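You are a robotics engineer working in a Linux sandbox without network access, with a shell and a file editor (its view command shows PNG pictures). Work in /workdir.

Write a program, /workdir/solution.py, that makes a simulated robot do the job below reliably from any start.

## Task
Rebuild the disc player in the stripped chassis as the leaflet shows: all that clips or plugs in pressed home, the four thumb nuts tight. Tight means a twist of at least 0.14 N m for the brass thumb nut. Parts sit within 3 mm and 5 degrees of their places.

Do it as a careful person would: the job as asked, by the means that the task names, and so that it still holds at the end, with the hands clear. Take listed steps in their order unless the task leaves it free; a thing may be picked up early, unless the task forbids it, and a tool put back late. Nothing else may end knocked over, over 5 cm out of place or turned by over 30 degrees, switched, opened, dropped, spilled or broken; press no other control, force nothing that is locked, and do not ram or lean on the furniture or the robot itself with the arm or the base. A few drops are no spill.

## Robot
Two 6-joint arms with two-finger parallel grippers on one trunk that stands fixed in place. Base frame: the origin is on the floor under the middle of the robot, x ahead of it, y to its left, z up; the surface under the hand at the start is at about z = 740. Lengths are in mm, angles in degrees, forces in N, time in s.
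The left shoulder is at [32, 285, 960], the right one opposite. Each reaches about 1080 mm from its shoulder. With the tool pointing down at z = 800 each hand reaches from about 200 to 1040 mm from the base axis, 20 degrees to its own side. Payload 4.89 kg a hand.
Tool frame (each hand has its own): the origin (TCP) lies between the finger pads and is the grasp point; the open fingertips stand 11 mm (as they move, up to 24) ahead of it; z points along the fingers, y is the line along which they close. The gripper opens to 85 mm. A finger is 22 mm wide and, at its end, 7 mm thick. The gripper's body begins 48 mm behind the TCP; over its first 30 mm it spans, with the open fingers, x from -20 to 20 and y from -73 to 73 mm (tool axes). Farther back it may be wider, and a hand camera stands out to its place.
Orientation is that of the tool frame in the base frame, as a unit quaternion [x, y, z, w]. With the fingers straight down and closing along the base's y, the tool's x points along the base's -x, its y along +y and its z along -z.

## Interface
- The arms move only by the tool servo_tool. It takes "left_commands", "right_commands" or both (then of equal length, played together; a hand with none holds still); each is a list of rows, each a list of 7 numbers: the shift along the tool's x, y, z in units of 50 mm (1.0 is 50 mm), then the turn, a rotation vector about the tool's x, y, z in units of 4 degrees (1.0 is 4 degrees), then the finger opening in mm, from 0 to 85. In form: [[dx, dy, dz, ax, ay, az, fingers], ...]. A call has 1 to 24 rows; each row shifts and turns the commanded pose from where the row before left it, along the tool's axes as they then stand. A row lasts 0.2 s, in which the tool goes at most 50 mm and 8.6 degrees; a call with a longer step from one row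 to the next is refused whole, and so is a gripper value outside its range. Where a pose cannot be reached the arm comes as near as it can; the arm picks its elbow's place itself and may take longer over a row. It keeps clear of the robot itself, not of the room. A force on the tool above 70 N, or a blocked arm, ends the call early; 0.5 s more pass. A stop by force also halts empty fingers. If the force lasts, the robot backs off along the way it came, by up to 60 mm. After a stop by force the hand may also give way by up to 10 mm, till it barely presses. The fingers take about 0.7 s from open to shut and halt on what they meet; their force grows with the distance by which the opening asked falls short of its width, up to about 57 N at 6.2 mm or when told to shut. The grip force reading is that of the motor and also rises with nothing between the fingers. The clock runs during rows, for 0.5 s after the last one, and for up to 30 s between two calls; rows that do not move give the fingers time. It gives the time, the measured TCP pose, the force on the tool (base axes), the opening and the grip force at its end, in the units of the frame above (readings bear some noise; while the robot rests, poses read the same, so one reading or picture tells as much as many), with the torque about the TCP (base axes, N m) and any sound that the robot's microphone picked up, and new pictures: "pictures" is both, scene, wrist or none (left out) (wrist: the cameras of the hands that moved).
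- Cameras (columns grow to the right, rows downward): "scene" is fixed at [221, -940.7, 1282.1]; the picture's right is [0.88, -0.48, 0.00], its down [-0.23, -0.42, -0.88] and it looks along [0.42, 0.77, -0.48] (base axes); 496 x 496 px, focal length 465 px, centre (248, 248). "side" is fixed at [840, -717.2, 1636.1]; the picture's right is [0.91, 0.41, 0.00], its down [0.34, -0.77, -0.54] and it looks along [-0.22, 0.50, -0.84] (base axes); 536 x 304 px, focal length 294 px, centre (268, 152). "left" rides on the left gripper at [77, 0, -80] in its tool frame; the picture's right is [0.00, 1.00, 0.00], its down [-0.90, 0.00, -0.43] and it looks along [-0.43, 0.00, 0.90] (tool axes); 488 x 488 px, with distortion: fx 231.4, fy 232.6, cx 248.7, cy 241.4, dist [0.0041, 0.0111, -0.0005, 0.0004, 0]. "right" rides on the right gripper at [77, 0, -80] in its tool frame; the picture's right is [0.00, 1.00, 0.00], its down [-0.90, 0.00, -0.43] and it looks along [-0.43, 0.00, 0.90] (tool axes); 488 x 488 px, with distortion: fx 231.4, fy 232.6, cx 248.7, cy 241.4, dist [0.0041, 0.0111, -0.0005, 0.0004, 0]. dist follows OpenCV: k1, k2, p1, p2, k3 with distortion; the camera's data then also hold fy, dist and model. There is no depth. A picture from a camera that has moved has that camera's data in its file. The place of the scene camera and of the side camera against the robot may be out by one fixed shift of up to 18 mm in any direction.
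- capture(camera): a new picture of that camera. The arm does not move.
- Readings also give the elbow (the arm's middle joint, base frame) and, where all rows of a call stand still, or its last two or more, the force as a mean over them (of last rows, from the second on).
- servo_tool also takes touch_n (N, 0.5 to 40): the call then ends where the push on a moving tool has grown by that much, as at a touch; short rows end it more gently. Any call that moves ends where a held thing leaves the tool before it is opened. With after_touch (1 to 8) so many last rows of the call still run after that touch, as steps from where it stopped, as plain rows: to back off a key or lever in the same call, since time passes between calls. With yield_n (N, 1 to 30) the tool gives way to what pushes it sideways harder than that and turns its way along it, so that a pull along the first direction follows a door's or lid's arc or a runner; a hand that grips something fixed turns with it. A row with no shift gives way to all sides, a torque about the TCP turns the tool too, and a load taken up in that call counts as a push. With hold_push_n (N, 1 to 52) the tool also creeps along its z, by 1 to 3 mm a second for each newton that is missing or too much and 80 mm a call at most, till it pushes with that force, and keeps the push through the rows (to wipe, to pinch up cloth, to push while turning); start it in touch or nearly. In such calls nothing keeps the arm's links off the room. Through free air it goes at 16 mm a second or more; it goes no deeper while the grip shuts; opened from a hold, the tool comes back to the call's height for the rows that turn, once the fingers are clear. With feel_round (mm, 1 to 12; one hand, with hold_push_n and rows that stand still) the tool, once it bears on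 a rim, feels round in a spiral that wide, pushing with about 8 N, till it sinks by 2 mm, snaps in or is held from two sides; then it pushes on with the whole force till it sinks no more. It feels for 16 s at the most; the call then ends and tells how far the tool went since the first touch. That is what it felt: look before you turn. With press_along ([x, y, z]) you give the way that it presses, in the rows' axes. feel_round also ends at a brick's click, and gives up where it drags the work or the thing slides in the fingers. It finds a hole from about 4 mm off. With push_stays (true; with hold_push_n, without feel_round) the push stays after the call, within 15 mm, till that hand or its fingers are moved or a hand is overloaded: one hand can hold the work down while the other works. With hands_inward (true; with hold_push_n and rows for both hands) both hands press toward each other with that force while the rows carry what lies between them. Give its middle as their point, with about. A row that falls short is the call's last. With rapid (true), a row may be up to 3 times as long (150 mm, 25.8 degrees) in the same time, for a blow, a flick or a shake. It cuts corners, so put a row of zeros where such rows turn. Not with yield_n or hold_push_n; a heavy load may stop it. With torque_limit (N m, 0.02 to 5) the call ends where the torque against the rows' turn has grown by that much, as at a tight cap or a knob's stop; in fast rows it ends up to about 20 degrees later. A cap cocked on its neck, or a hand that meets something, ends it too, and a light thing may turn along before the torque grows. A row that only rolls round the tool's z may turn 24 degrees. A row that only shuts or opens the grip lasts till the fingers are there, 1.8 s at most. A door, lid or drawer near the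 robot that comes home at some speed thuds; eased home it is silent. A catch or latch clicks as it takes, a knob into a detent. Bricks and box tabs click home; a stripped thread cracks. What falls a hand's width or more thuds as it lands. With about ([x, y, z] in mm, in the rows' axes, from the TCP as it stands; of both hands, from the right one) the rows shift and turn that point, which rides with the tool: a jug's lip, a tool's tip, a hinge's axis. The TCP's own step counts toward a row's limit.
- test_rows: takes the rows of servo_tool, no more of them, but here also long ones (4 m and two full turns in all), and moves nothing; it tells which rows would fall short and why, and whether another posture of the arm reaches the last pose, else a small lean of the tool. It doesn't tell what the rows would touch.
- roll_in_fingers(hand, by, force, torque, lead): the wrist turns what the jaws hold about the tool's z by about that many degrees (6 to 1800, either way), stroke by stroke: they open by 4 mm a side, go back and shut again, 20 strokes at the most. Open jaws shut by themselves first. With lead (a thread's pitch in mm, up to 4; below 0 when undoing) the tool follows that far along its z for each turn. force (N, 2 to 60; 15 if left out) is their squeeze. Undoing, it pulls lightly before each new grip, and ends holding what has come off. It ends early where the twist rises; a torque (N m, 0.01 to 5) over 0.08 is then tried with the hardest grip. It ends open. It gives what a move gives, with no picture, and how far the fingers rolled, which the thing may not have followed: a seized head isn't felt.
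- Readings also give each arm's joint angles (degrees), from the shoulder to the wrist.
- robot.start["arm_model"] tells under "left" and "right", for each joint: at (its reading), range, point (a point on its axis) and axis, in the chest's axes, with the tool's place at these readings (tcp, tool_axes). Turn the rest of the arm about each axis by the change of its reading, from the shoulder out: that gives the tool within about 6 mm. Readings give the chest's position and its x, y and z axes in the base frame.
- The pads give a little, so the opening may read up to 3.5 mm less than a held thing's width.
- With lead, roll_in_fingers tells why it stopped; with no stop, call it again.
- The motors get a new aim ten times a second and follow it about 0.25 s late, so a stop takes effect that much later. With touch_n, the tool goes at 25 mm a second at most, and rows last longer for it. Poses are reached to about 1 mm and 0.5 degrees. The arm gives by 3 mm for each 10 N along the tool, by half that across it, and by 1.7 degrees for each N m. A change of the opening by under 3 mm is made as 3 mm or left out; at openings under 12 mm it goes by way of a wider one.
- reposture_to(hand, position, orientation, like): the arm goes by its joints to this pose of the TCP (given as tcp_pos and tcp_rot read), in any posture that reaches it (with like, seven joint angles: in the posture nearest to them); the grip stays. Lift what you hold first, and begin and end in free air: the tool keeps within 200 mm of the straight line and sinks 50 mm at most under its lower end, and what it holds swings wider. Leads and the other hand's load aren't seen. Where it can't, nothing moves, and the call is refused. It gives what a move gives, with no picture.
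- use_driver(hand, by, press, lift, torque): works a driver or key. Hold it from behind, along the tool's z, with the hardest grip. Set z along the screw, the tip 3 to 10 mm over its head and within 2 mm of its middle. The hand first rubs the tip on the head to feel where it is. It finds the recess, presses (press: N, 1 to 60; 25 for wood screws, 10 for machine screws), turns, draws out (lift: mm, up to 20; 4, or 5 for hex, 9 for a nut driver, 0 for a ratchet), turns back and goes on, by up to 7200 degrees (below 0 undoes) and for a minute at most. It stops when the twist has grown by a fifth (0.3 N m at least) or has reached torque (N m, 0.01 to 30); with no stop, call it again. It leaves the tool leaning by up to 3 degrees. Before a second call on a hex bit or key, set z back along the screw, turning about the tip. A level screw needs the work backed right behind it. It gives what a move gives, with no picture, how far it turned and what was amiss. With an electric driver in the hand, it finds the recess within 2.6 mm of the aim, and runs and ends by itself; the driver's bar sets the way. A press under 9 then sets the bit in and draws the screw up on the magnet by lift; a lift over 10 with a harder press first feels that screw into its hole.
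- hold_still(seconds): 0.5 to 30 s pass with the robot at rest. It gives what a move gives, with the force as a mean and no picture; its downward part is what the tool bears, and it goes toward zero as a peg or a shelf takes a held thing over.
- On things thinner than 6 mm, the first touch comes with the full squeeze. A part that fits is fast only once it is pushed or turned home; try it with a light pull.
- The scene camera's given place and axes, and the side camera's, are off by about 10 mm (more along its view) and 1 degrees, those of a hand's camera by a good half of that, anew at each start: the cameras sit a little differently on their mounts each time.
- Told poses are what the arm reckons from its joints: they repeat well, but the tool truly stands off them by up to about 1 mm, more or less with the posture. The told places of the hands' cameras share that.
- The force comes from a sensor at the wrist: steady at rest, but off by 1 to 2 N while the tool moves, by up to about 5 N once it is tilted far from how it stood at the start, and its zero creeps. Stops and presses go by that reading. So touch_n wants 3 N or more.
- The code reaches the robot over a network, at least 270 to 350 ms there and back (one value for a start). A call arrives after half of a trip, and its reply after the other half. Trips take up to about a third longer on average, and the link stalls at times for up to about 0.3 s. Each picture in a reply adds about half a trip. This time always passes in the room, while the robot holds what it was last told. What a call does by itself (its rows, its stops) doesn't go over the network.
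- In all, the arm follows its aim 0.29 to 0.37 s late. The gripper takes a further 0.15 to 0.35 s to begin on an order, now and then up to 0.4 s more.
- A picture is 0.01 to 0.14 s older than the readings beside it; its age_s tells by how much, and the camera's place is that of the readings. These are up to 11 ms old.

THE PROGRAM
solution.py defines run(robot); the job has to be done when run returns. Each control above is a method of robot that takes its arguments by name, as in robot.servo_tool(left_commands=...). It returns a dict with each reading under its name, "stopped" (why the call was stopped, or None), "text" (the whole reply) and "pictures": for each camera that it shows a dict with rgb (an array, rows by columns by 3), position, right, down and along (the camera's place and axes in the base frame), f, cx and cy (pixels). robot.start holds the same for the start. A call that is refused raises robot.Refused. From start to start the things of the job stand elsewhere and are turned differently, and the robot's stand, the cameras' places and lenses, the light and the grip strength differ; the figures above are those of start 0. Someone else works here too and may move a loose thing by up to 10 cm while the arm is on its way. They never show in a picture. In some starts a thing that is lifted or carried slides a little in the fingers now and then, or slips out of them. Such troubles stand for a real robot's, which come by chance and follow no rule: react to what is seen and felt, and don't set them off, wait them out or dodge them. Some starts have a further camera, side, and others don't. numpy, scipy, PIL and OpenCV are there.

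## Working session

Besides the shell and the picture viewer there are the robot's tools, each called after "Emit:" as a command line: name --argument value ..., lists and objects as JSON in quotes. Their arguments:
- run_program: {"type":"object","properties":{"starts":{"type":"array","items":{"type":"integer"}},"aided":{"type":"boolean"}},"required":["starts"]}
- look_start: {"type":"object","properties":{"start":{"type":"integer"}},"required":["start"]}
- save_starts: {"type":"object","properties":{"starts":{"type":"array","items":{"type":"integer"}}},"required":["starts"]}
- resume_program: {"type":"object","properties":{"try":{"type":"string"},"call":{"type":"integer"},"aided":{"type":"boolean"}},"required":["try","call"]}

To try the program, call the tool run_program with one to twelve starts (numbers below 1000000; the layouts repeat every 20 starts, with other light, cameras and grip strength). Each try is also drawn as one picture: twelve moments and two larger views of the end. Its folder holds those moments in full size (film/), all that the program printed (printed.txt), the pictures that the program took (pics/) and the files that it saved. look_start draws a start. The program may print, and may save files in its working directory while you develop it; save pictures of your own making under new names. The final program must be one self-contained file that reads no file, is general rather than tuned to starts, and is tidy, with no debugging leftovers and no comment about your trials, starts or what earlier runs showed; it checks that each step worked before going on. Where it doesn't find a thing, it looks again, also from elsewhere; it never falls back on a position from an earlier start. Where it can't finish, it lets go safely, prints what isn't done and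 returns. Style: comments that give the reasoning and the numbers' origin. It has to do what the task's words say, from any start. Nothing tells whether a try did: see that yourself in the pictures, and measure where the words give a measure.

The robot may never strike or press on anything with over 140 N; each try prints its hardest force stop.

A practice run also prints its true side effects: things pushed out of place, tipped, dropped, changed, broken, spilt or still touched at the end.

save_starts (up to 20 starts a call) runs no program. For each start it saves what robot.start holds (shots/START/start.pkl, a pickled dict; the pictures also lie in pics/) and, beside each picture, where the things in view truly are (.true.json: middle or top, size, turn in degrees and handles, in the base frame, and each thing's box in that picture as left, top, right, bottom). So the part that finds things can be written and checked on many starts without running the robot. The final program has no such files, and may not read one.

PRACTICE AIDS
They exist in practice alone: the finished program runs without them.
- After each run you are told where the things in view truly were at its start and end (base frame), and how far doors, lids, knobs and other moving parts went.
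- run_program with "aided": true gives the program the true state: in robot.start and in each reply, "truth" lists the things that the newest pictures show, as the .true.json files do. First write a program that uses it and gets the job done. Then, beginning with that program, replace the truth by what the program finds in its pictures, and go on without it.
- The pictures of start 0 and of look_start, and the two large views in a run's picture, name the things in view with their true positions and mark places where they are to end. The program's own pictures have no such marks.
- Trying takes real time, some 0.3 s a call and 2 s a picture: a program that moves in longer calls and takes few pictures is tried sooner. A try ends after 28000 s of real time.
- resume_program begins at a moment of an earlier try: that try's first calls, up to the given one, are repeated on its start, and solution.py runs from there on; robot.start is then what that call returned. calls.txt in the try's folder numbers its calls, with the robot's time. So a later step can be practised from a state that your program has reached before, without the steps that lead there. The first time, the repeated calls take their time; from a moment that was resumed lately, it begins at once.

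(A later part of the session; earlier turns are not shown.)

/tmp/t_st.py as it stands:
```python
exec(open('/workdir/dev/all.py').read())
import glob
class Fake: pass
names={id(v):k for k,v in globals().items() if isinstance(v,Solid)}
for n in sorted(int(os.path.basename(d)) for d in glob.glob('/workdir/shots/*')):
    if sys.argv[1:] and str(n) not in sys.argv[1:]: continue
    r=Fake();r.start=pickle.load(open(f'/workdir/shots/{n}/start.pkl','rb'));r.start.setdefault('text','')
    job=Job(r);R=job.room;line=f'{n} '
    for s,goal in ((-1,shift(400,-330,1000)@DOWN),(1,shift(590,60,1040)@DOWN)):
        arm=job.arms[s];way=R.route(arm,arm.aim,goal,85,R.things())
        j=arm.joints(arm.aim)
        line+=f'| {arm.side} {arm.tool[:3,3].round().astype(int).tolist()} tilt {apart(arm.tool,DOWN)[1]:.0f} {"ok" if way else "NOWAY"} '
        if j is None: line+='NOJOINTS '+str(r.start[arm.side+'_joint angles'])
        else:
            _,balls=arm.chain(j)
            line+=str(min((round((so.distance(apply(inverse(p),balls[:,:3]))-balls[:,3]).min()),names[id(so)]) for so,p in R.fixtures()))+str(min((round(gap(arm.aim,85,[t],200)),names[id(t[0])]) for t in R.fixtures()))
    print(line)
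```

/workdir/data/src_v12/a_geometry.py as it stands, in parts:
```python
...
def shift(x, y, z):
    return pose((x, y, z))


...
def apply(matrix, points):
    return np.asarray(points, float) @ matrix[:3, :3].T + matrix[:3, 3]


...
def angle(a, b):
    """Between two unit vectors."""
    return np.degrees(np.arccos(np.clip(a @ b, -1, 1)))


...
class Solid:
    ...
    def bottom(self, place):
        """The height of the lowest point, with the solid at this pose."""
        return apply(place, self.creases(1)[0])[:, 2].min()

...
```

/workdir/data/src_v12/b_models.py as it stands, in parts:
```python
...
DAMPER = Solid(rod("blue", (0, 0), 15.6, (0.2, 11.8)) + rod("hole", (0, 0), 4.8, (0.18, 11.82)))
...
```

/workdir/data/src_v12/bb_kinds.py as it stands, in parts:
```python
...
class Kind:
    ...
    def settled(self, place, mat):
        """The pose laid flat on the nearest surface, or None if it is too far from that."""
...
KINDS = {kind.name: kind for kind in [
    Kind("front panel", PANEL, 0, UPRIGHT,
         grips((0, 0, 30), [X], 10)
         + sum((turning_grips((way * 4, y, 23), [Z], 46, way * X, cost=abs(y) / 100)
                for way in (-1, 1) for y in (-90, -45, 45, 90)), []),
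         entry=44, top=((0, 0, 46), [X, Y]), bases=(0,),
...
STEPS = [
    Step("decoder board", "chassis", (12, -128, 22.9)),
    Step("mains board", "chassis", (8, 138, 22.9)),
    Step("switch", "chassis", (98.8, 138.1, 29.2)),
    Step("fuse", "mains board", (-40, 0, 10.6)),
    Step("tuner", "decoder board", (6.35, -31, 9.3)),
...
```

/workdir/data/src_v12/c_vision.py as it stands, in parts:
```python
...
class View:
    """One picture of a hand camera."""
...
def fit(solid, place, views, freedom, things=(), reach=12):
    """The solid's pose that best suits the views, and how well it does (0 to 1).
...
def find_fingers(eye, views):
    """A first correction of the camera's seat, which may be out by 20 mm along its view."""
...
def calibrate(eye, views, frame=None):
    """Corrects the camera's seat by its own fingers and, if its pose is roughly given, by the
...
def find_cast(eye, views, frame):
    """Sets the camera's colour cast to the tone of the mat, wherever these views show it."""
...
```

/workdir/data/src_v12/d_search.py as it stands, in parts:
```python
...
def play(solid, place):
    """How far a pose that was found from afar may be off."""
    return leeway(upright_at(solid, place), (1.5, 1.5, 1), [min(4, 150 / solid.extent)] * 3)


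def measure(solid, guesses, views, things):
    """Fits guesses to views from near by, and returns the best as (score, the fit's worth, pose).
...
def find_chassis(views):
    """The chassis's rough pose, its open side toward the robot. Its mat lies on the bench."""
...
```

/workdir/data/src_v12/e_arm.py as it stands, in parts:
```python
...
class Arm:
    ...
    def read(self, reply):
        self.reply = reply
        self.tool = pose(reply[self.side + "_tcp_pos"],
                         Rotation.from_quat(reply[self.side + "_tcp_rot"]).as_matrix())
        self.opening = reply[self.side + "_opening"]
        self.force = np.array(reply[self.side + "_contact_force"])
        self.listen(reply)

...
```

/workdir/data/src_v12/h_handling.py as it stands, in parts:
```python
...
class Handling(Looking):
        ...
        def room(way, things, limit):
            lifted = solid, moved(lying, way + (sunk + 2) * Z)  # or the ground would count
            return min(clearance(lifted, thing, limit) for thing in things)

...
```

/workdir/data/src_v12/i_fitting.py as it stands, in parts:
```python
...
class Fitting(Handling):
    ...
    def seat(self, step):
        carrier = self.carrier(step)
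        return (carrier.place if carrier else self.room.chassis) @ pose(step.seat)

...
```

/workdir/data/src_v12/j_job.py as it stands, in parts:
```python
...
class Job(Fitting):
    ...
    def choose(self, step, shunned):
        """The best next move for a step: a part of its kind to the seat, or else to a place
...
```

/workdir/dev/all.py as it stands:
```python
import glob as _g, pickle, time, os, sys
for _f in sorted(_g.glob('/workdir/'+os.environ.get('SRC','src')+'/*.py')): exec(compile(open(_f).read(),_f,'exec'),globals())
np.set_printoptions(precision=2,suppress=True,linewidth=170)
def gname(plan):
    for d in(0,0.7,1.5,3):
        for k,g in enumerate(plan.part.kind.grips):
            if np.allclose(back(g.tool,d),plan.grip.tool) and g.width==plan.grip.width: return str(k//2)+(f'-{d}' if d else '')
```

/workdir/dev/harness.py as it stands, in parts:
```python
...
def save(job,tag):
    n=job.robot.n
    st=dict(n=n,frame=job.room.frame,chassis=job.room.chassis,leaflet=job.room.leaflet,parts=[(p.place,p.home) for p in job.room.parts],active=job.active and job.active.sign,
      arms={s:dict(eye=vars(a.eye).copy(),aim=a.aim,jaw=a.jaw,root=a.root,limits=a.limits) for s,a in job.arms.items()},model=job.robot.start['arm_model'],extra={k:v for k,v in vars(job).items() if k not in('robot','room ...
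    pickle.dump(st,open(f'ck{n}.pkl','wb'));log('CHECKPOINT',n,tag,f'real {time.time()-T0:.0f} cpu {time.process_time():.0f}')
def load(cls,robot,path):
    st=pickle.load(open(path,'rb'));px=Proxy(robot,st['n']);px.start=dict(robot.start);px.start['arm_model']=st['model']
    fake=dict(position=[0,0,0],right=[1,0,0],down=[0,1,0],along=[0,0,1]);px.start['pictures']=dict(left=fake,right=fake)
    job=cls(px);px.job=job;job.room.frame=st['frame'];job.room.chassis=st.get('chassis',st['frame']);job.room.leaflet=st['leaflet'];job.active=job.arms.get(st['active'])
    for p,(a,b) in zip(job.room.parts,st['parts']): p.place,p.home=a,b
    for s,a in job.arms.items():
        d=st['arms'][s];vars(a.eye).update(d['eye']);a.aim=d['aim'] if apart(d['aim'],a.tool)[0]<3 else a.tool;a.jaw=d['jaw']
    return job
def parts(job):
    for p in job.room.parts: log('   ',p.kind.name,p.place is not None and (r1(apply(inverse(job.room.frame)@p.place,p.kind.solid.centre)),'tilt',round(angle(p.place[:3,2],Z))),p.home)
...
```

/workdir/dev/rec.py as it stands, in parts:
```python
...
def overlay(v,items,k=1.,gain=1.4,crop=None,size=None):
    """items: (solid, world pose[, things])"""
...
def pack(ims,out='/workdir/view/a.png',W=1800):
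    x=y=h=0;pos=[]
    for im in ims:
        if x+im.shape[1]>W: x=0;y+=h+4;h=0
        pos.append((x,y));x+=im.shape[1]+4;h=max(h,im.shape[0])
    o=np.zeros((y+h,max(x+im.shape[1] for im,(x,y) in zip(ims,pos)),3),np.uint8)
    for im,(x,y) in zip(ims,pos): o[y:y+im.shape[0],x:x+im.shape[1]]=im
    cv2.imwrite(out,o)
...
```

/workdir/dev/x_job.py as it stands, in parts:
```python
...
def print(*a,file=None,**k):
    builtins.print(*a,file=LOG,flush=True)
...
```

```bash
cd /workdir && python3 /tmp/t_st.py $(seq 1000 1019); ls dev; grep -l "runs/" dev/*.py /tmp/*.py | head -20; sed -n 1,130p src/bb_kinds.py
```

```text
1000 | right [640, -350, 1010] tilt 0 ok (336, 'GROUND')(200, 'CHASSIS')| left [538, 158, 1034] tilt 0 ok (143, 'FURNITURE')(200, 'CHASSIS')
1001 | right [649, -354, 1031] tilt 0 ok (335, 'GROUND')(200, 'CHASSIS')| left [626, 121, 1061] tilt 0 ok (168, 'FURNITURE')(200, 'CHASSIS')
1002 | right [666, -412, 1058] tilt 0 ok (329, 'GROUND')(200, 'CHASSIS')| left [513, 228, 1034] tilt 0 ok (130, 'FURNITURE')(200, 'CHASSIS')
1003 | right [627, -284, 1025] tilt 0 ok (344, 'GROUND')(200, 'CHASSIS')| left [524, 198, 1025] tilt 0 ok (134, 'FURNITURE')(200, 'CHASSIS')
1004 | right [605, -440, 1096] tilt 0 ok (338, 'GROUND')(200, 'CHASSIS')| left [671, 160, 1016] tilt 0 ok (164, 'FURNITURE')(200, 'CHASSIS')
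1005 | right [587, -318, 1072] tilt 0 ok (351, 'GROUND')(200, 'CHASSIS')| left [536, 163, 1069] tilt 0 ok (140, 'FURNITURE')(200, 'CHASSIS')
1006 | right [552, -283, 1040] tilt 0 ok (359, 'GROUND')(200, 'CHASSIS')| left [547, 123, 1059] tilt 0 ok (152, 'FURNITURE')(200, 'CHASSIS')
1007 | right [548, -423, 1059] tilt 0 ok (345, 'GROUND')(200, 'CHASSIS')| left [548, 116, 1047] tilt 0 ok (155, 'FURNITURE')(200, 'CHASSIS')
1008 | right [512, -228, 1092] tilt 0 ok (372, 'GROUND')(200, 'CHASSIS')| left [523, 202, 1066] tilt 0 ok (132, 'FURNITURE')(200, 'CHASSIS')
1009 | right [543, -294, 1012] tilt 0 ok (358, 'CHASSIS')(200, 'CHASSIS')| left [594, 190, 1068] tilt 0 ok (144, 'FURNITURE')(200, 'CHASSIS')
1010 | right [589, -296, 1065] tilt 0 ok (352, 'GROUND')(200, 'CHASSIS')| left [551, 103, 1007] tilt 0 ok (163, 'FURNITURE')(190, 'CHASSIS')
1011 | right [528, -187, 1101] tilt 0 ok (372, 'GROUND')(200, 'CHASSIS')| left [570, 360, 1027] tilt 0 ok (80, 'FURNITURE')(187, 'FURNITURE')
1012 | right [646, -286, 1003] tilt 0 ok (338, 'GROUND')(193, 'CHASSIS')| left [525, 284, 1026] tilt 0 ok (130, 'FURNITURE')(200, 'CHASSIS')
1013 | right [522, -290, 1009] tilt 0 ok (354, 'CHASSIS')(200, 'CHASSIS')| left [564, 255, 1073] tilt 0 ok (132, 'FURNITURE')(200, 'CHASSIS')
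1014 | right [542, -144, 1042] tilt 0 ok (368, 'GROUND')(200, 'CHASSIS')| left [516, 218, 1093] tilt 0 ok (129, 'FURNITURE')(200, 'CHASSIS')
1015 | right [642, -375, 1027] tilt 0 ok (335, 'GROUND')(200, 'CHASSIS')| left [543, 138, 1047] tilt 0 ok (148, 'FURNITURE')(200, 'CHASSIS')
1016 | right [577, -290, 1019] tilt 0 ok (353, 'GROUND')(200, 'CHASSIS')| left [683, 255, 1004] tilt 0 ok (138, 'FURNITURE')(187, 'CHASSIS')
1017 | right [660, -297, 1030] tilt 0 ok (336, 'GROUND')(200, 'CHASSIS')| left [564, 236, 1020] tilt 0 ok (134, 'FURNITURE')(200, 'CHASSIS')
1018 | right [516, -220, 1067] tilt 0 ok (372, 'GROUND')(200, 'CHASSIS')| left [546, 126, 1048] tilt 0 ok (152, 'FURNITURE')(200, 'CHASSIS')
1019 | right [533, -173, 1008] tilt 0 ok (337, 'CHASSIS')(193, 'CHASSIS')| left [565, 356, 1036] tilt 0 ok (83, 'FURNITURE')(192, 'FURNITURE')
__pycache__
all.py
at.txt
ba.py
build.sh
ch.py
ck.py
crops.py
dims.py
dr.sh
end.py
fits.py
fz.py
harness.py
head.txt
held.py
ld.py
lg.sh
lib0.py
lint.py
ln.sh
m1.py
m2.py
m3.py
m4.py
m5.py
m6.py
mk_cases.py
ortho.py
patch_all.py
patch_drops.py
patch_hint.py
pn.py
rec.py
resume.txt
same.py
sheet.py
slips.py
sm.py
sub.py
t_cal.py
t_cases.py
t_cha.py
t_col.py
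t_det.py
t_dim2.py
t_drop.py
t_f.py
t_f2.py
t_f3.py
t_f36.py
t_fall.py
t_feat.py
t_fell.py
t_flat.py
t_held.py
t_held2.py
t_ho.py
t_hold.py
t_hold2.py
t_ik.py
t_kin.py
t_last.py
t_leaf.py
t_nut.py
t_odd.py
t_open.py
t_pan.py
t_plan.py
t_put.py
t_re.py
t_rel.py
t_seated.py
t_self.py
t_shelf.py
t_show.py
t_surv.py
t_sw.py
t_views.py
t_x.py
times.txt
v3.pkl
v4l.pkl
v4r.pkl
v5.pkl
x_1.py
x_2.py
x_body.py
x_fine.py
x_fuse.py
x_fuse2.py
x_fuse3.py
x_job.py
x_shelf.py
x_surv2.py
x_survey.py
dev/ch.py
dev/ck.py
dev/crops.py
dev/end.py
dev/fits.py
dev/fz.py
dev/held.py
dev/ld.py
dev/m6.py
dev/mk_cases.py
dev/pn.py
dev/slips.py
dev/sm.py
dev/t_dim2.py
dev/t_feat.py
dev/t_fell.py
dev/t_flat.py
dev/t_held.py
dev/t_ik.py
dev/t_kin.py
# ---------------------------------------------------------------------------------------------
# The kinds of part: how each may lie, how it is held and how it goes in
# ---------------------------------------------------------------------------------------------

@dataclass(eq=False)
class Grip:
    tool: np.ndarray  # the tool's pose in the part's frame
    width: float = 0
    cost: float = 0
    seats: bool = False  # whether the part may be put in with it, or only be turned over
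    short: float = 0  # how far over its goal the part is let go, since the fingers cannot follow
    spare: float = 0  # how much less deep it still holds


def grips(tip, closings, width, along=-Z, cost=0, seats=True, short=0, aside=(), spare=3):
    """Grips with the fingertips at this point and the fingers along this direction, that close
    along one of these lines; the camera may be on either side. Where room is short, the
    fingers may also stand aside by one of these distances."""
    along, found = unit(np.array(along, float)), []
    for closing, offset in itertools.product(closings, (0, *aside)):
        centre = tip - along * fingertip(width) + offset * np.cross(closing, along)
        for line in (closing, -closing):
            tool = pose(centre, np.c_[np.cross(line, along), line, along])
            found.append(Grip(tool, width, cost + abs(offset) / 8, seats, short, spare))
    return found


turning_grips = functools.partial(grips, seats=False)


@dataclass(eq=False)
class Kind:
    name: str
    solid: Solid
    side: int  # where it is looked for first: 1 left of the chassis, -1 right of it, 0 behind
    rests: list  # how it may lie: (rotation, the turn about z after which it looks the same)
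    grips: list
    entry: float  # how far over its seat it first meets its pegs, studs or guides
    catch: float = 0  # how far over its seat its clips or its thread hold it up; 0: it has none
    top: tuple = ()  # where the shut fingers press it, and the lines along which they may close
    twins: list = ()  # turns about its middle after which it fits its seat as before
    spin: object = None  # the axis of a round part
    leans: tuple = ()  # by how much it may lean across the mat's edge
    bases: tuple = (-8, 0)  # it lies on the bench or on the mat
    falls: list = ()  # how else it may lie after a fall

    def alike(self, place):
        """This pose and its twins."""
        middle = pose(self.solid.centre)
        return [place] + [place @ middle @ twin @ inverse(middle) for twin in self.twins]

    def nearest(self, place, other):
        """Of all the poses that look like place, the one that is turned most nearly like other."""
        poses = self.alike(place)
        if self.spin is not None:
            axis = other[:3, :3] @ self.spin
            poses = [pose(each[:3, 3], (swing(axis, each[:3, :3] @ self.spin) @ other)[:3, :3])
                     for each in poses]
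        return min(poses, key=lambda each: apart(each, other)[1])

    def spun(self, place, step, ahead=X):
        """This pose, its twins and, for a round part, their turns about its axis. The first turn
        has its x downward or, if the axis stands nearly upright, ahead."""
        if self.spin is None:
            return self.alike(place)
        poses = []
        for each in self.alike(place):
            toward = each[:3, :3].T @ (ahead if abs(each[2, :3] @ self.spin) > 0.97 else -Z)
            phase = np.degrees(np.arctan2(toward @ np.cross(self.spin, X), toward @ X))
            poses += [each @ turn(self.spin, phase + k) for k in np.arange(0, 360, step)]
        return poses

    def tumbled(self, place):
        """A round part at the same spot with its axis in all directions, 45 degrees apart."""
        axes = [axis for axis in itertools.product((1.0, 0.0, -1.0), repeat=3) if any(axis)]
        return [pose(apply(place, self.solid.centre)) @ swing(Z, axis) @ pose(-self.solid.centre)
                for axis in unit(np.array(axes[:13 if self.twins else 26]))]

    def mistakes(self, place):
        """This pose and those most easily taken for it from afar: end for end, or for the fuse,
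        a cap's length along."""
        if self.solid is FUSE:
            return [place @ shift(0, along, 0) for along in (0, -6, 6)]
        if self.twins:
            return [place]
        middle, upward = pose(self.solid.centre), np.argmax(place[2, :3] ** 2 / self.solid.size)
        axis = X if self.spin is Z else (X, Y, Z)[upward]
        return [place, place @ middle @ turn(axis, 180) @ inverse(middle)]

    def settled(self, place, mat):
        """The pose laid flat on the nearest surface, or None if it is too far from that."""
        ups = [place[:3, :3] @ rest[2, :3] for rest, _ in (*self.rests, *self.falls)]
        if self.spin is not None:
            axis = place[:3, :3] @ self.spin
            ups = [np.sign(axis[2]) * axis] * (self.spin is Z) + [unit(Z - axis * axis[2])]
        up = max(ups, key=lambda each: each[2])
        middle = pose(apply(place, self.solid.centre))
        flat = middle @ swing(up, Z) @ inverse(middle) @ place
        drop = min(np.add(self.bases + DECKS, mat - self.solid.bottom(flat)), key=abs)
        return moved(flat, drop * Z) if angle(up, Z) < 10 and abs(drop) < 3 else None

    def apart(self, a, b):
        middle = pose(self.solid.centre)
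        return apart(self.nearest(a, b) @ middle, b @ middle)


ALL_ROUND = [turn(Z, degrees)[:3, 0] for degrees in range(0, 180, 15)]
HALF_TURN = turn(Z, 180)
UPRIGHT, ON_A_SIDE = [(LEVEL, 360)], [(turn(X, 90), 360), (turn(X, -90), 360)]
# A part that lies on its side is taken with the fingers at 45 degrees, a corner of each pad
# 1 mm over the ground: when the part stands up, they lean as far the other way. Fingers that
# lean by 20 degrees (0.36) suit a part that leans, or lies close by a wall.
# The large parts come first: once they are found, no piece of them can pass for a small one.
KINDS = {kind.name: kind for kind in [
    Kind("front panel", PANEL, 0, UPRIGHT,
         grips((0, 0, 30), [X], 10)
         + sum((turning_grips((way * 4, y, 23), [Z], 46, way * X, cost=abs(y) / 100)
                for way in (-1, 1) for y in (-90, -45, 45, 90)), []),
         entry=44, top=((0, 0, 46), [X, Y]), bases=(0,),
         falls=[(turn(Z, -25) @ turn(Y, roll), 50) for roll in (-90, 90)]),  # it keeps its heading
    Kind("drive", DRIVE, 1, UPRIGHT, grips((0, 0, 15.5), ALL_ROUND, 28.3), entry=17),
    Kind("decoder board", DECODER, -1, UPRIGHT, grips((0, 0, 12), ALL_ROUND, 20),
         entry=6.5, catch=1.5, top=((0, 0, 27.6), ALL_ROUND)),
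    Kind("mains board", MAINS, 1, UPRIGHT,
         grips((3.9, 0, 11), [Y], 26.2) + grips((3.9, 0, 11), [X], 27.4),
         entry=6.5, catch=1.5, top=((3.9, 0, 27.3), ALL_ROUND)),
    Kind("display", DISPLAY, -1, UPRIGHT + [(turn(Y, 90), 360)],
         grips((-3.9, 0, 23), [X], 9.4, aside=(-24, 24))
         + grips((-9.6, 0, 14.4), [Y], 71.6, (1, 0, -1), short=10)
         + turning_grips((-1.8, 0, 22.2), [Z], 20.3, X, aside=(-20, 20))
```

```bash
cd /workdir && cat dev/t_flat.py; echo ------; cat dev/t_re.py | head -40; echo -----; cat dev/t_nut.py | head -30; grep -n "^def measure" -A22 src/*.py; grep -n "^def play" -A10 src/*.py; grep -n "^def fit" -A48 src/c_vision.py
```

```text
__name__='x';exec(open('/workdir/dev/t_held.py').read())
KN={id(k.solid):k for k in KINDS.values()}
D=defaultdict(list)
for f in sorted(glob.glob('/workdir/runs/021_start4*/log.txt')):
    L=open(f).read().split('\n');F=pickle.load(open(glob.glob(f[:-7]+'ck*.pkl')[0],'rb'))['frame']
    for i,l in enumerate(L):
        if l.startswith('   seen True'):
            j=i-1
            while 'fit#' in L[j-1]: j-=1
            a=max([re.search(r'fit#(\d+) (\w+) \d v d (\S+) (\S+) w (\S+)',x) for x in L[j+1:i:2]],key=lambda a:a[5])
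            solid,_,place,things,views=loadfit(f[:-8],a[1]);kind=KN[id(solid)]
            ups=[place[:3,:3]@rest[2,:3] for rest,_ in kind.rests]
            if kind.spin is not None:
                axis=place[:3,:3]@kind.spin;ups=[np.sign(axis[2])*axis]*(kind.spin is Z)+[unit(Z-axis*axis[2])]
            up=max(ups,key=lambda e:e[2]);m=pose(apply(place,solid.centre));flat=m@swing(up,Z)@inverse(m)@place
            low=apply(flat,solid.creases(1)[0])[:,2].min()-F[2,3];base=min(kind.bases,key=lambda b:abs(b-low))
            flat=moved(flat,(base-low)*Z)
            p,w=fit(solid,flat,views,leeway(upright_at(solid,flat),(1,1,.15),(.05,.05,2)),things,6)
            D[a[2]].append(f"t{angle(up,Z):.0f} z{low-base:+.1f}>{p[2,3]-flat[2,3]:+.1f} {w-float(a[5]):+.2f}".replace('0.','.'))
for k,v in D.items(): print(k,'|'.join(v[:20]))
------
exec(open('/workdir/dev/ck.py').read())
def show(job,p): return p.place is not None and (apply(inverse(job.room.frame)@p.place,p.kind.solid.centre).round(1),(inverse(job.room.frame)@p.place)[:3,2].round(2),(inverse(job.room.frame)@p.place)[:3,0].round(2))
_s=search
def search(kind,count,lists,views,things):
    r=_s(kind,count,lists,views,things)
    if r: print('   scores',[float(round(examine(kind,p,views,things)[0],2)) for p in r],end=' ')
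    return r
def again(run,ck,k,calls,area,fallen=True,hint=False):
    job=job_ck(run,ck);p=job.room.parts[k];p.place=None;V=run_views(job,run,calls);t=time.time()
    if len(area)==2 and np.isscalar(area[0]): x,y=area;area=((x-130,y-130),(x+130,y+130))
    job.find([p],V,area,fallen,[job.seat(STEPS[k])] if hint else ());print(run,len(V),p.kind.name,show(job,p),f'{time.time()-t:.0f}s')
-----
exec(open('/workdir/dev/rec.py').read())
import re,glob
def loadfit(d,n):
    name,p0,p,fr,things,vs=pickle.load(open(f'{d}/fit{n}.pkl','rb'));views=[]
    for s in vs:
        v=View.__new__(View);vars(v).update(s);e=Eye(None);vars(e).update(s['eye']);v.eye=e;v.rgb=cv2.imdecode(s['rgb'],1);v.smooth=cv2.GaussianBlur(v.rgb.astype(np.uint16)*256,(0,0),0.6);views.append(v)
    return p0,p,[(globals()[a],b) for a,b in things if a],views
def cases():
    for d in sorted(glob.glob('/workdir/runs/0[23]*_start*')):
        if not os.path.exists(d+'/log.txt'): continue
        T=open(d+'/log.txt').read()
        for m in re.finditer(r'((?:    fit#\d+ NUT [2] v[^\n]*\n)+)   seen (\w+) (\S+) z(\S+) (?:truth-belief (\S+))?',T):
            ns=re.findall(r'fit#(\d+)',m[1])
            if len(ns)>=4 and os.path.exists(f'{d}/fit{ns[1]}.pkl'): yield d,ns,m[3],m[4],m[5]
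FLIP=shift(0,0,8.1)@turn(X,180)@shift(0,0,-8.1)
def dark(place,views,things):
    disc=np.array([(r*np.cos(a),r*np.sin(a)) for r in (0.8,1.8) for a in np.arange(8)*np.pi/4]);out=[]
    for v in views:
        local=inverse(v.camera)@place;facing=-unit(local[:3,3])@local[:3,2]
        seen=apply(local,np.insert(disc,2,12.7 if facing>0 else 0,axis=1));out.append(-v.tones(seen)[:,0].mean())
    return np.mean(out)
def boss(place,views,things):
    tot=0
    for v in views:
        e=v.edges(NUT,place,things,4)
        if len(e):
            w=e.nearest(np.zeros(len(e)),1.2)[1];k=np.linalg.norm(e.points[:,:2],axis=1)<7;tot+=(w[k]-0.2).sum()
    return tot
if __name__=='__main__':
  up=[]
src/d_search.py:259:def measure(solid, guesses, views, things):
src/d_search.py-260-    """Fits guesses to views from near by, and returns the best as (score, the fit's worth, pose).
src/d_search.py-261-    The first guess is the likeliest; another has to be clearly better."""
src/d_search.py-262-    tries = []
src/d_search.py-263-    for k, place in enumerate(guesses):
src/d_search.py-264-        for reach in (12, 5):
src/d_search.py-265-            place, worth = fit(solid, place, views, play(solid, place), things, reach)
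src/d_search.py-266-        # Glare can spoil the colours of two views, and must not outvote a large part's many edges.
src/d_search.py-267-        colours = max(likeness(solid, place, views, things), -10 / solid.extent)
src/d_search.py-268-        tries.append((worth + 0.3 * colours - 0.04 * bool(k), worth, place))
src/d_search.py-269-    return max(tries, key=first)
src/d_search.py-270-
src/d_search.py-271-
src/d_search.py-272-def by_its_buttons(place, views, things):
src/d_search.py-273-    """The front panel's outline does not tell which way round it is, and little of a shift along
src/d_search.py-274-    it. Its pale buttons settle both; where they fail to show, they are on the side not seen."""
src/d_search.py-275-    spots = np.array([[(-5.02, y, z + dz) for y, z in BUTTONS] for dz in (0, -9, 9)])
src/d_search.py-276-
src/d_search.py-277-    def evidence(place):
src/d_search.py-278-        total = 0.3 * (place[1, 1] + place[2, 2])  # in doubt, it is turned as in its holder
src/d_search.py-279-        for view in views:
src/d_search.py-280-            local = inverse(view.camera) @ place
src/d_search.py-281-            seen = apply(local, spots)
src/d_search.py:254:def play(solid, place):
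src/d_search.py-255-    """How far a pose that was found from afar may be off."""
src/d_search.py-256-    return leeway(upright_at(solid, place), (1.5, 1.5, 1), [min(4, 150 / solid.extent)] * 3)
src/d_search.py-257-
src/d_search.py-258-
src/d_search.py-259-def measure(solid, guesses, views, things):
src/d_search.py-260-    """Fits guesses to views from near by, and returns the best as (score, the fit's worth, pose).
src/d_search.py-261-    The first guess is the likeliest; another has to be clearly better."""
src/d_search.py-262-    tries = []
src/d_search.py-263-    for k, place in enumerate(guesses):
src/d_search.py-264-        for reach in (12, 5):
212:def fit(solid, place, views, freedom, things=(), reach=12):
213-    """The solid's pose that best suits the views, and how well it does (0 to 1).
214-
215-    freedom is a leeway() round place; reach is how many pixels off the first guess may be."""
216-    total, sets = np.zeros(6), []
217-    for reach, width in [(reach, None)] * (reach > 5) + [(5, 2.0), (4, 1.2), (4, 0.8)]:
218-        sets = list(filter(len, (view.edges(solid, place, things, reach) for view in views)))
219-        if sum(map(len, sets)) < 12:
220-            return place, 0.0
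221-        slopes = [edges.slope @ freedom for edges in sets]
222-        if width:
223-            step = refine_step(sets, slopes, -total, width)
224-        else:
225-            step = best_step(sets, slopes, -total)
226-        total, place = total + step, place @ twist(freedom @ step)
227-    return place, worth_of(sets, slopes, step)
228-
229-
230-def find_fingers(eye, views):
231-    """A first correction of the camera's seat, which may be out by 20 mm along its view."""
232-    tries = []
233-    for along in (0, -9, 9, -18, 18):
234-        eye.mount = shift(0, 0, along)
235-        tries.append((calibrate(eye, views)[1], eye.mount))
236-    _, eye.mount = max(tries, key=first)
237-
238-
239-def calibrate(eye, views, frame=None):
240-    """Corrects the camera's seat by its own fingers and, if its pose is roughly given, by the
241-    chassis. Returns the chassis's pose and the fit's worth.
242-
243-    The fingers fix where the camera sits, and the chassis from several sides how it is turned."""
244-    freedom = np.diag([5, 5, 5] + [0.05 if frame is None else 0.5] * 3 + [3, 3, 2, 0.02, 0.02, 0.6])
245-    total = np.zeros(12)
246-    rough = [(28, None), (10, None)] if frame is None else [(10, None)]
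247-    for reach, width in rough + [(5, 2.0), (4, 1.2), (4, 0.8), (4, 0.8)]:
248-        sets, slopes = [], []
249-        for view in views:
250-            place = inverse(eye.on_tool)
251-            seen = [(Edges(view, pads(view.opening), place, [], reach, 1), place, 0)]
252-            if frame is not None:
253-                place = inverse(view.camera) @ frame
254-                seen.append((view.edges(CHASSIS, frame, (), reach), place, 1))
255-            for edges, place, moves in seen:
256-                if len(edges):
257-                    by_camera = -edges.slope @ adjoint(inverse(place))
258-                    sets.append(edges)
259-                    slopes.append(np.c_[by_camera, moves * edges.slope] @ freedom)
260-        if width:
--
282:def fit_chassis(place, views, reaches, parts=()):
283-    """Fits the chassis, which may have slid or turned on the mat, with these parts in it, given
284-    as (solid, pose in the chassis)."""
285-    for reach in reaches:
286-        place, worth = fit(CHASSIS, place, views, leeway(LEVEL, (4, 4, 0.3), (0.01, 0.01, 1)),
287-                           [(solid, place @ each) for solid, each in parts], reach)
288-    return place, worth
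289-
290-
291-def find_leaflet(views, frame):
292-    """The leaflet stands behind the mat; it is wanted only so as to keep clear of it."""
293-    tries, freedom = [], leeway(LEVEL, (5, 7, 2), (0.1, 1, 0.5))
294-    for x, y in itertools.product((215, 235), (0, -25, 25)):
295-        place = frame @ shift(x, y, -3) @ turn(Y, 30)
296-        for reach in (20, 8):
297-            place, worth = fit(SHEET, place, views, freedom, [(CHASSIS, frame)], reach)
298-        tries.append((place, worth))
299-        if worth > 0.5:
300-            break
301-    return max(tries, key=second)
```

```bash
cd /workdir && cat > dev/replay.py <<'E'
# Rebuilds a Job (calibration only) from the pictures of a plain run
exec(open('/workdir/dev/rec.py').read())
import json,glob
from PIL import Image
class Fake: pass
def pic(run,n,side):
    f=f'/workdir/runs/{run}/pics/{n:03d}_{side}';j=json.load(open(f+'.json'));j['rgb']=np.array(Image.open(f+'.png').convert('RGB'));return j
def numbers(run,side): return sorted(int(os.path.basename(f)[:3]) for f in glob.glob(f'/workdir/runs/{run}/pics/*_{side}.png'))
def job_run(run):
    r=Fake();r.start=pickle.load(open('/workdir/shots/%d/start.pkl'%int(run.split('start')[1]),'rb')) if os.path.exists('/workdir/shots/%d'%int(run.split('start')[1])) else pickle.load(open('/workdir/shots/0/start.pkl','rb'));r.start.setdefault('text','')
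    job=Job(r)
    for s,arm in job.arms.items():
        N=numbers(run,arm.side)[:6];V=[View(pic(run,n,arm.side),arm.eye,o) for n,o in zip(N,(85.2,85.2,60,25,85.2,85.2))]
        find_fingers(arm.eye,V[:2]);F,w=find_chassis(V[1:2]);F=calibrate(arm.eye,V[1:],F)[0];find_cast(arm.eye,V[1:],F)
        job.room.frame=job.room.chassis=F
    return job
def views(job,run,side,ns,o=85.2): return [View(pic(run,n,side),job.arms[1 if side=='left' else -1].eye,o) for n in ns]
E
cat > /tmp/t204.py <<'E'
exec(open('/workdir/dev/replay.py').read())
run='061_start204';job=job_run(run);R=job.room;print(R.frame[:3,3]);K=KINDS['damper']
for i in range(8): R.parts[i].place=job.seat(STEPS[i]);R.parts[i].home=True
part=R.parts[8];ims=[]
for ns in ((315,316),(327,328),(338,340),(350,351),(362,363),(373,374)):
    V=views(job,run,'left',ns);part.place=shift(751,285,748)
    s,w,p=measure(DAMPER,[part.place],V,[]);flat=K.settled(p,R.frame[2,3])
    print(ns,round(s,2),round(w,2),apply(p,DAMPER.centre).round(1),'lean',round(angle(p[:3,2],Z),1),'bottom',round(DAMPER.bottom(p)-R.frame[2,3],1),flat is not None,end=' ')
    if flat is not None:
        fl,fw=fit(DAMPER,flat,V,play(DAMPER,flat)*(0.67,0.67,0.1,0.015,0.015,1),[],6);print(round(fw,2),end=' ')
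        if fw>w-.09: p=fl
    part.place=p;pl=job.choose(STEPS[8],[]);print(pl.goal.kind,round(pl.cost,1))
    ims+=[overlay(v,[(DAMPER,p)],crop=14,size=280) for v in V]
pack(ims)
E
python3 /tmp/t204.py
```

```text
[626.21 -74.59 746.96]
(315, 316) 0.37 0.22 [748.9 284.4 755.3] lean 6.9 bottom 1.7 True 0.17 seat 0.9
(327, 328) 0.38 0.22 [751.1 285.  755.9] lean 2.0 bottom 2.9 False seat 0.9
(338, 340) 0.38 0.23 [750.  284.7 755.9] lean 6.9 bottom 2.2 False seat 1.0
(350, 351) 0.38 0.23 [749.8 284.7 755.6] lean 8.1 bottom 1.8 True 0.16 seat 0.9
(362, 363) 0.38 0.23 [749.3 284.5 756.4] lean 0.7 bottom 3.5 False seat 0.9
(373, 374) 0.37 0.22 [749.7 284.7 756. ] lean 7.7 bottom 2.3 False seat 1.0
```

View /workdir/view/a.png

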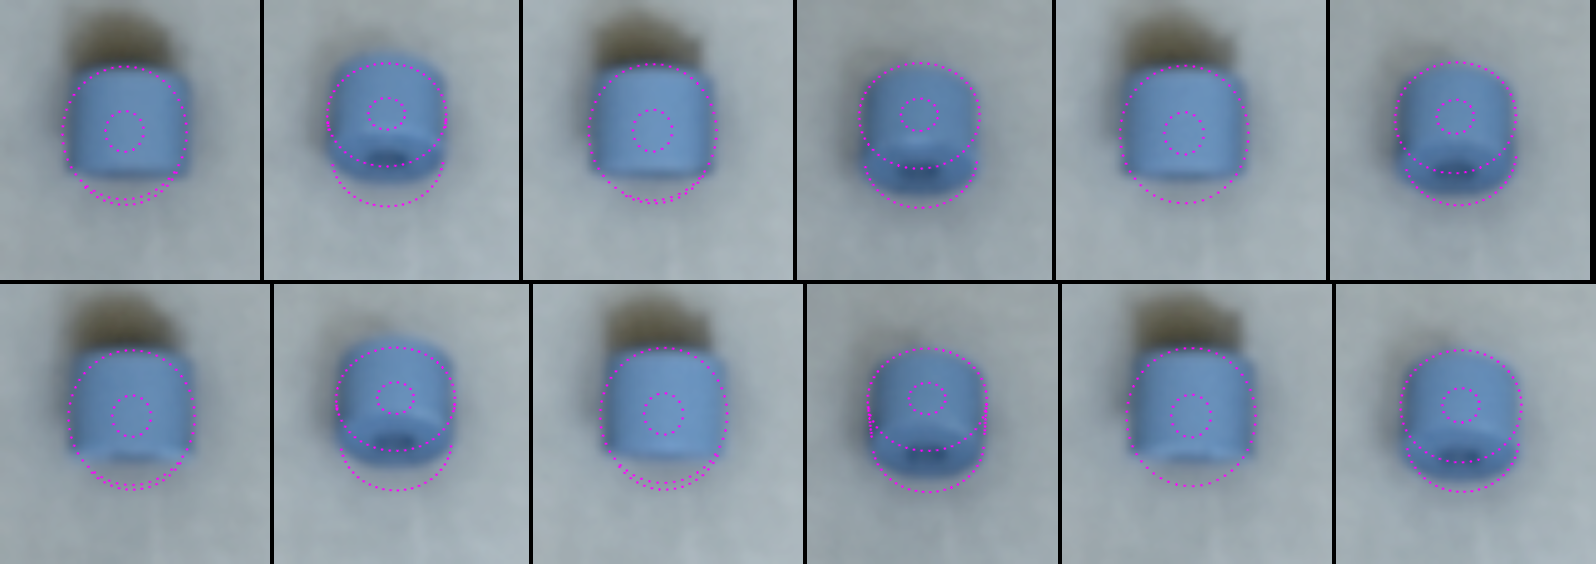

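```bash
cd /workdir
python3 -c "
from PIL import Image, ImageDraw
import json
ns=(266,268,269,270,278,283,285,286,292,293,296,297,298,300,301,302,304,305,311,312)
W=Image.new('RGB',(5*360,4*360))
for i,n in enumerate(ns):
    im=Image.open(f'runs/061_start204/pics/{n}_left.png').crop((64,30,424,390)).resize((360,360));ImageDraw.Draw(im).text((4,4),str(n),fill=(255,255,0));W.paste(im,((i%5)*360,(i//5)*360))
    j=json.load(open(f'runs/061_start204/pics/{n}_left.json')); print(n,j['position'],j['along'])
W.save('view/d204.png')
"
```

```text
266 [525.1, 302.9, 887.3] [-0.0135, 0.1708, -0.9852]
268 [522.2, 366.0, 902.1] [-0.0135, 0.1696, -0.9854]
269 [520.7, 309.2, 890.6] [0.0043, 0.7104, -0.7038]
270 [519.7, 260.8, 846.5] [0.0047, 0.7114, -0.7028]
278 [662.9, 235.5, 857.1] [0.6125, 0.3585, -0.7046]
283 [651.9, 228.7, 851.7] [0.6178, 0.3635, -0.6974]
285 [731.1, 212.0, 920.0] [0.2898, 0.1636, -0.943]
286 [716.7, 266.3, 906.2] [0.2904, 0.1631, -0.9429]
292 [731.2, 210.1, 920.4] [0.2886, 0.1722, -0.9419]
293 [715.2, 264.9, 905.5] [0.2877, 0.1714, -0.9423]
296 [567.9, -131.4, 1005.6] [0.2332, -0.0007, -0.9725]
297 [567.0, -11.3, 1005.2] [0.2335, -0.0012, -0.9724]
298 [674.3, 250.5, 945.7] [0.233, -0.0009, -0.9725]
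300 [673.9, 320.4, 944.9] [0.2332, -0.0012, -0.9724]
301 [794.4, 346.1, 945.4] [0.2334, -0.0011, -0.9724]
302 [794.5, 225.5, 946.5] [0.2335, -0.0003, -0.9724]
304 [731.0, 210.2, 919.5] [0.294, 0.1748, -0.9397]
305 [714.9, 264.5, 905.6] [0.2944, 0.1737, -0.9398]
311 [674.5, 249.6, 945.5] [0.2342, 0.0033, -0.9722]
312 [674.6, 319.6, 945.5] [0.2351, 0.0028, -0.972]
```

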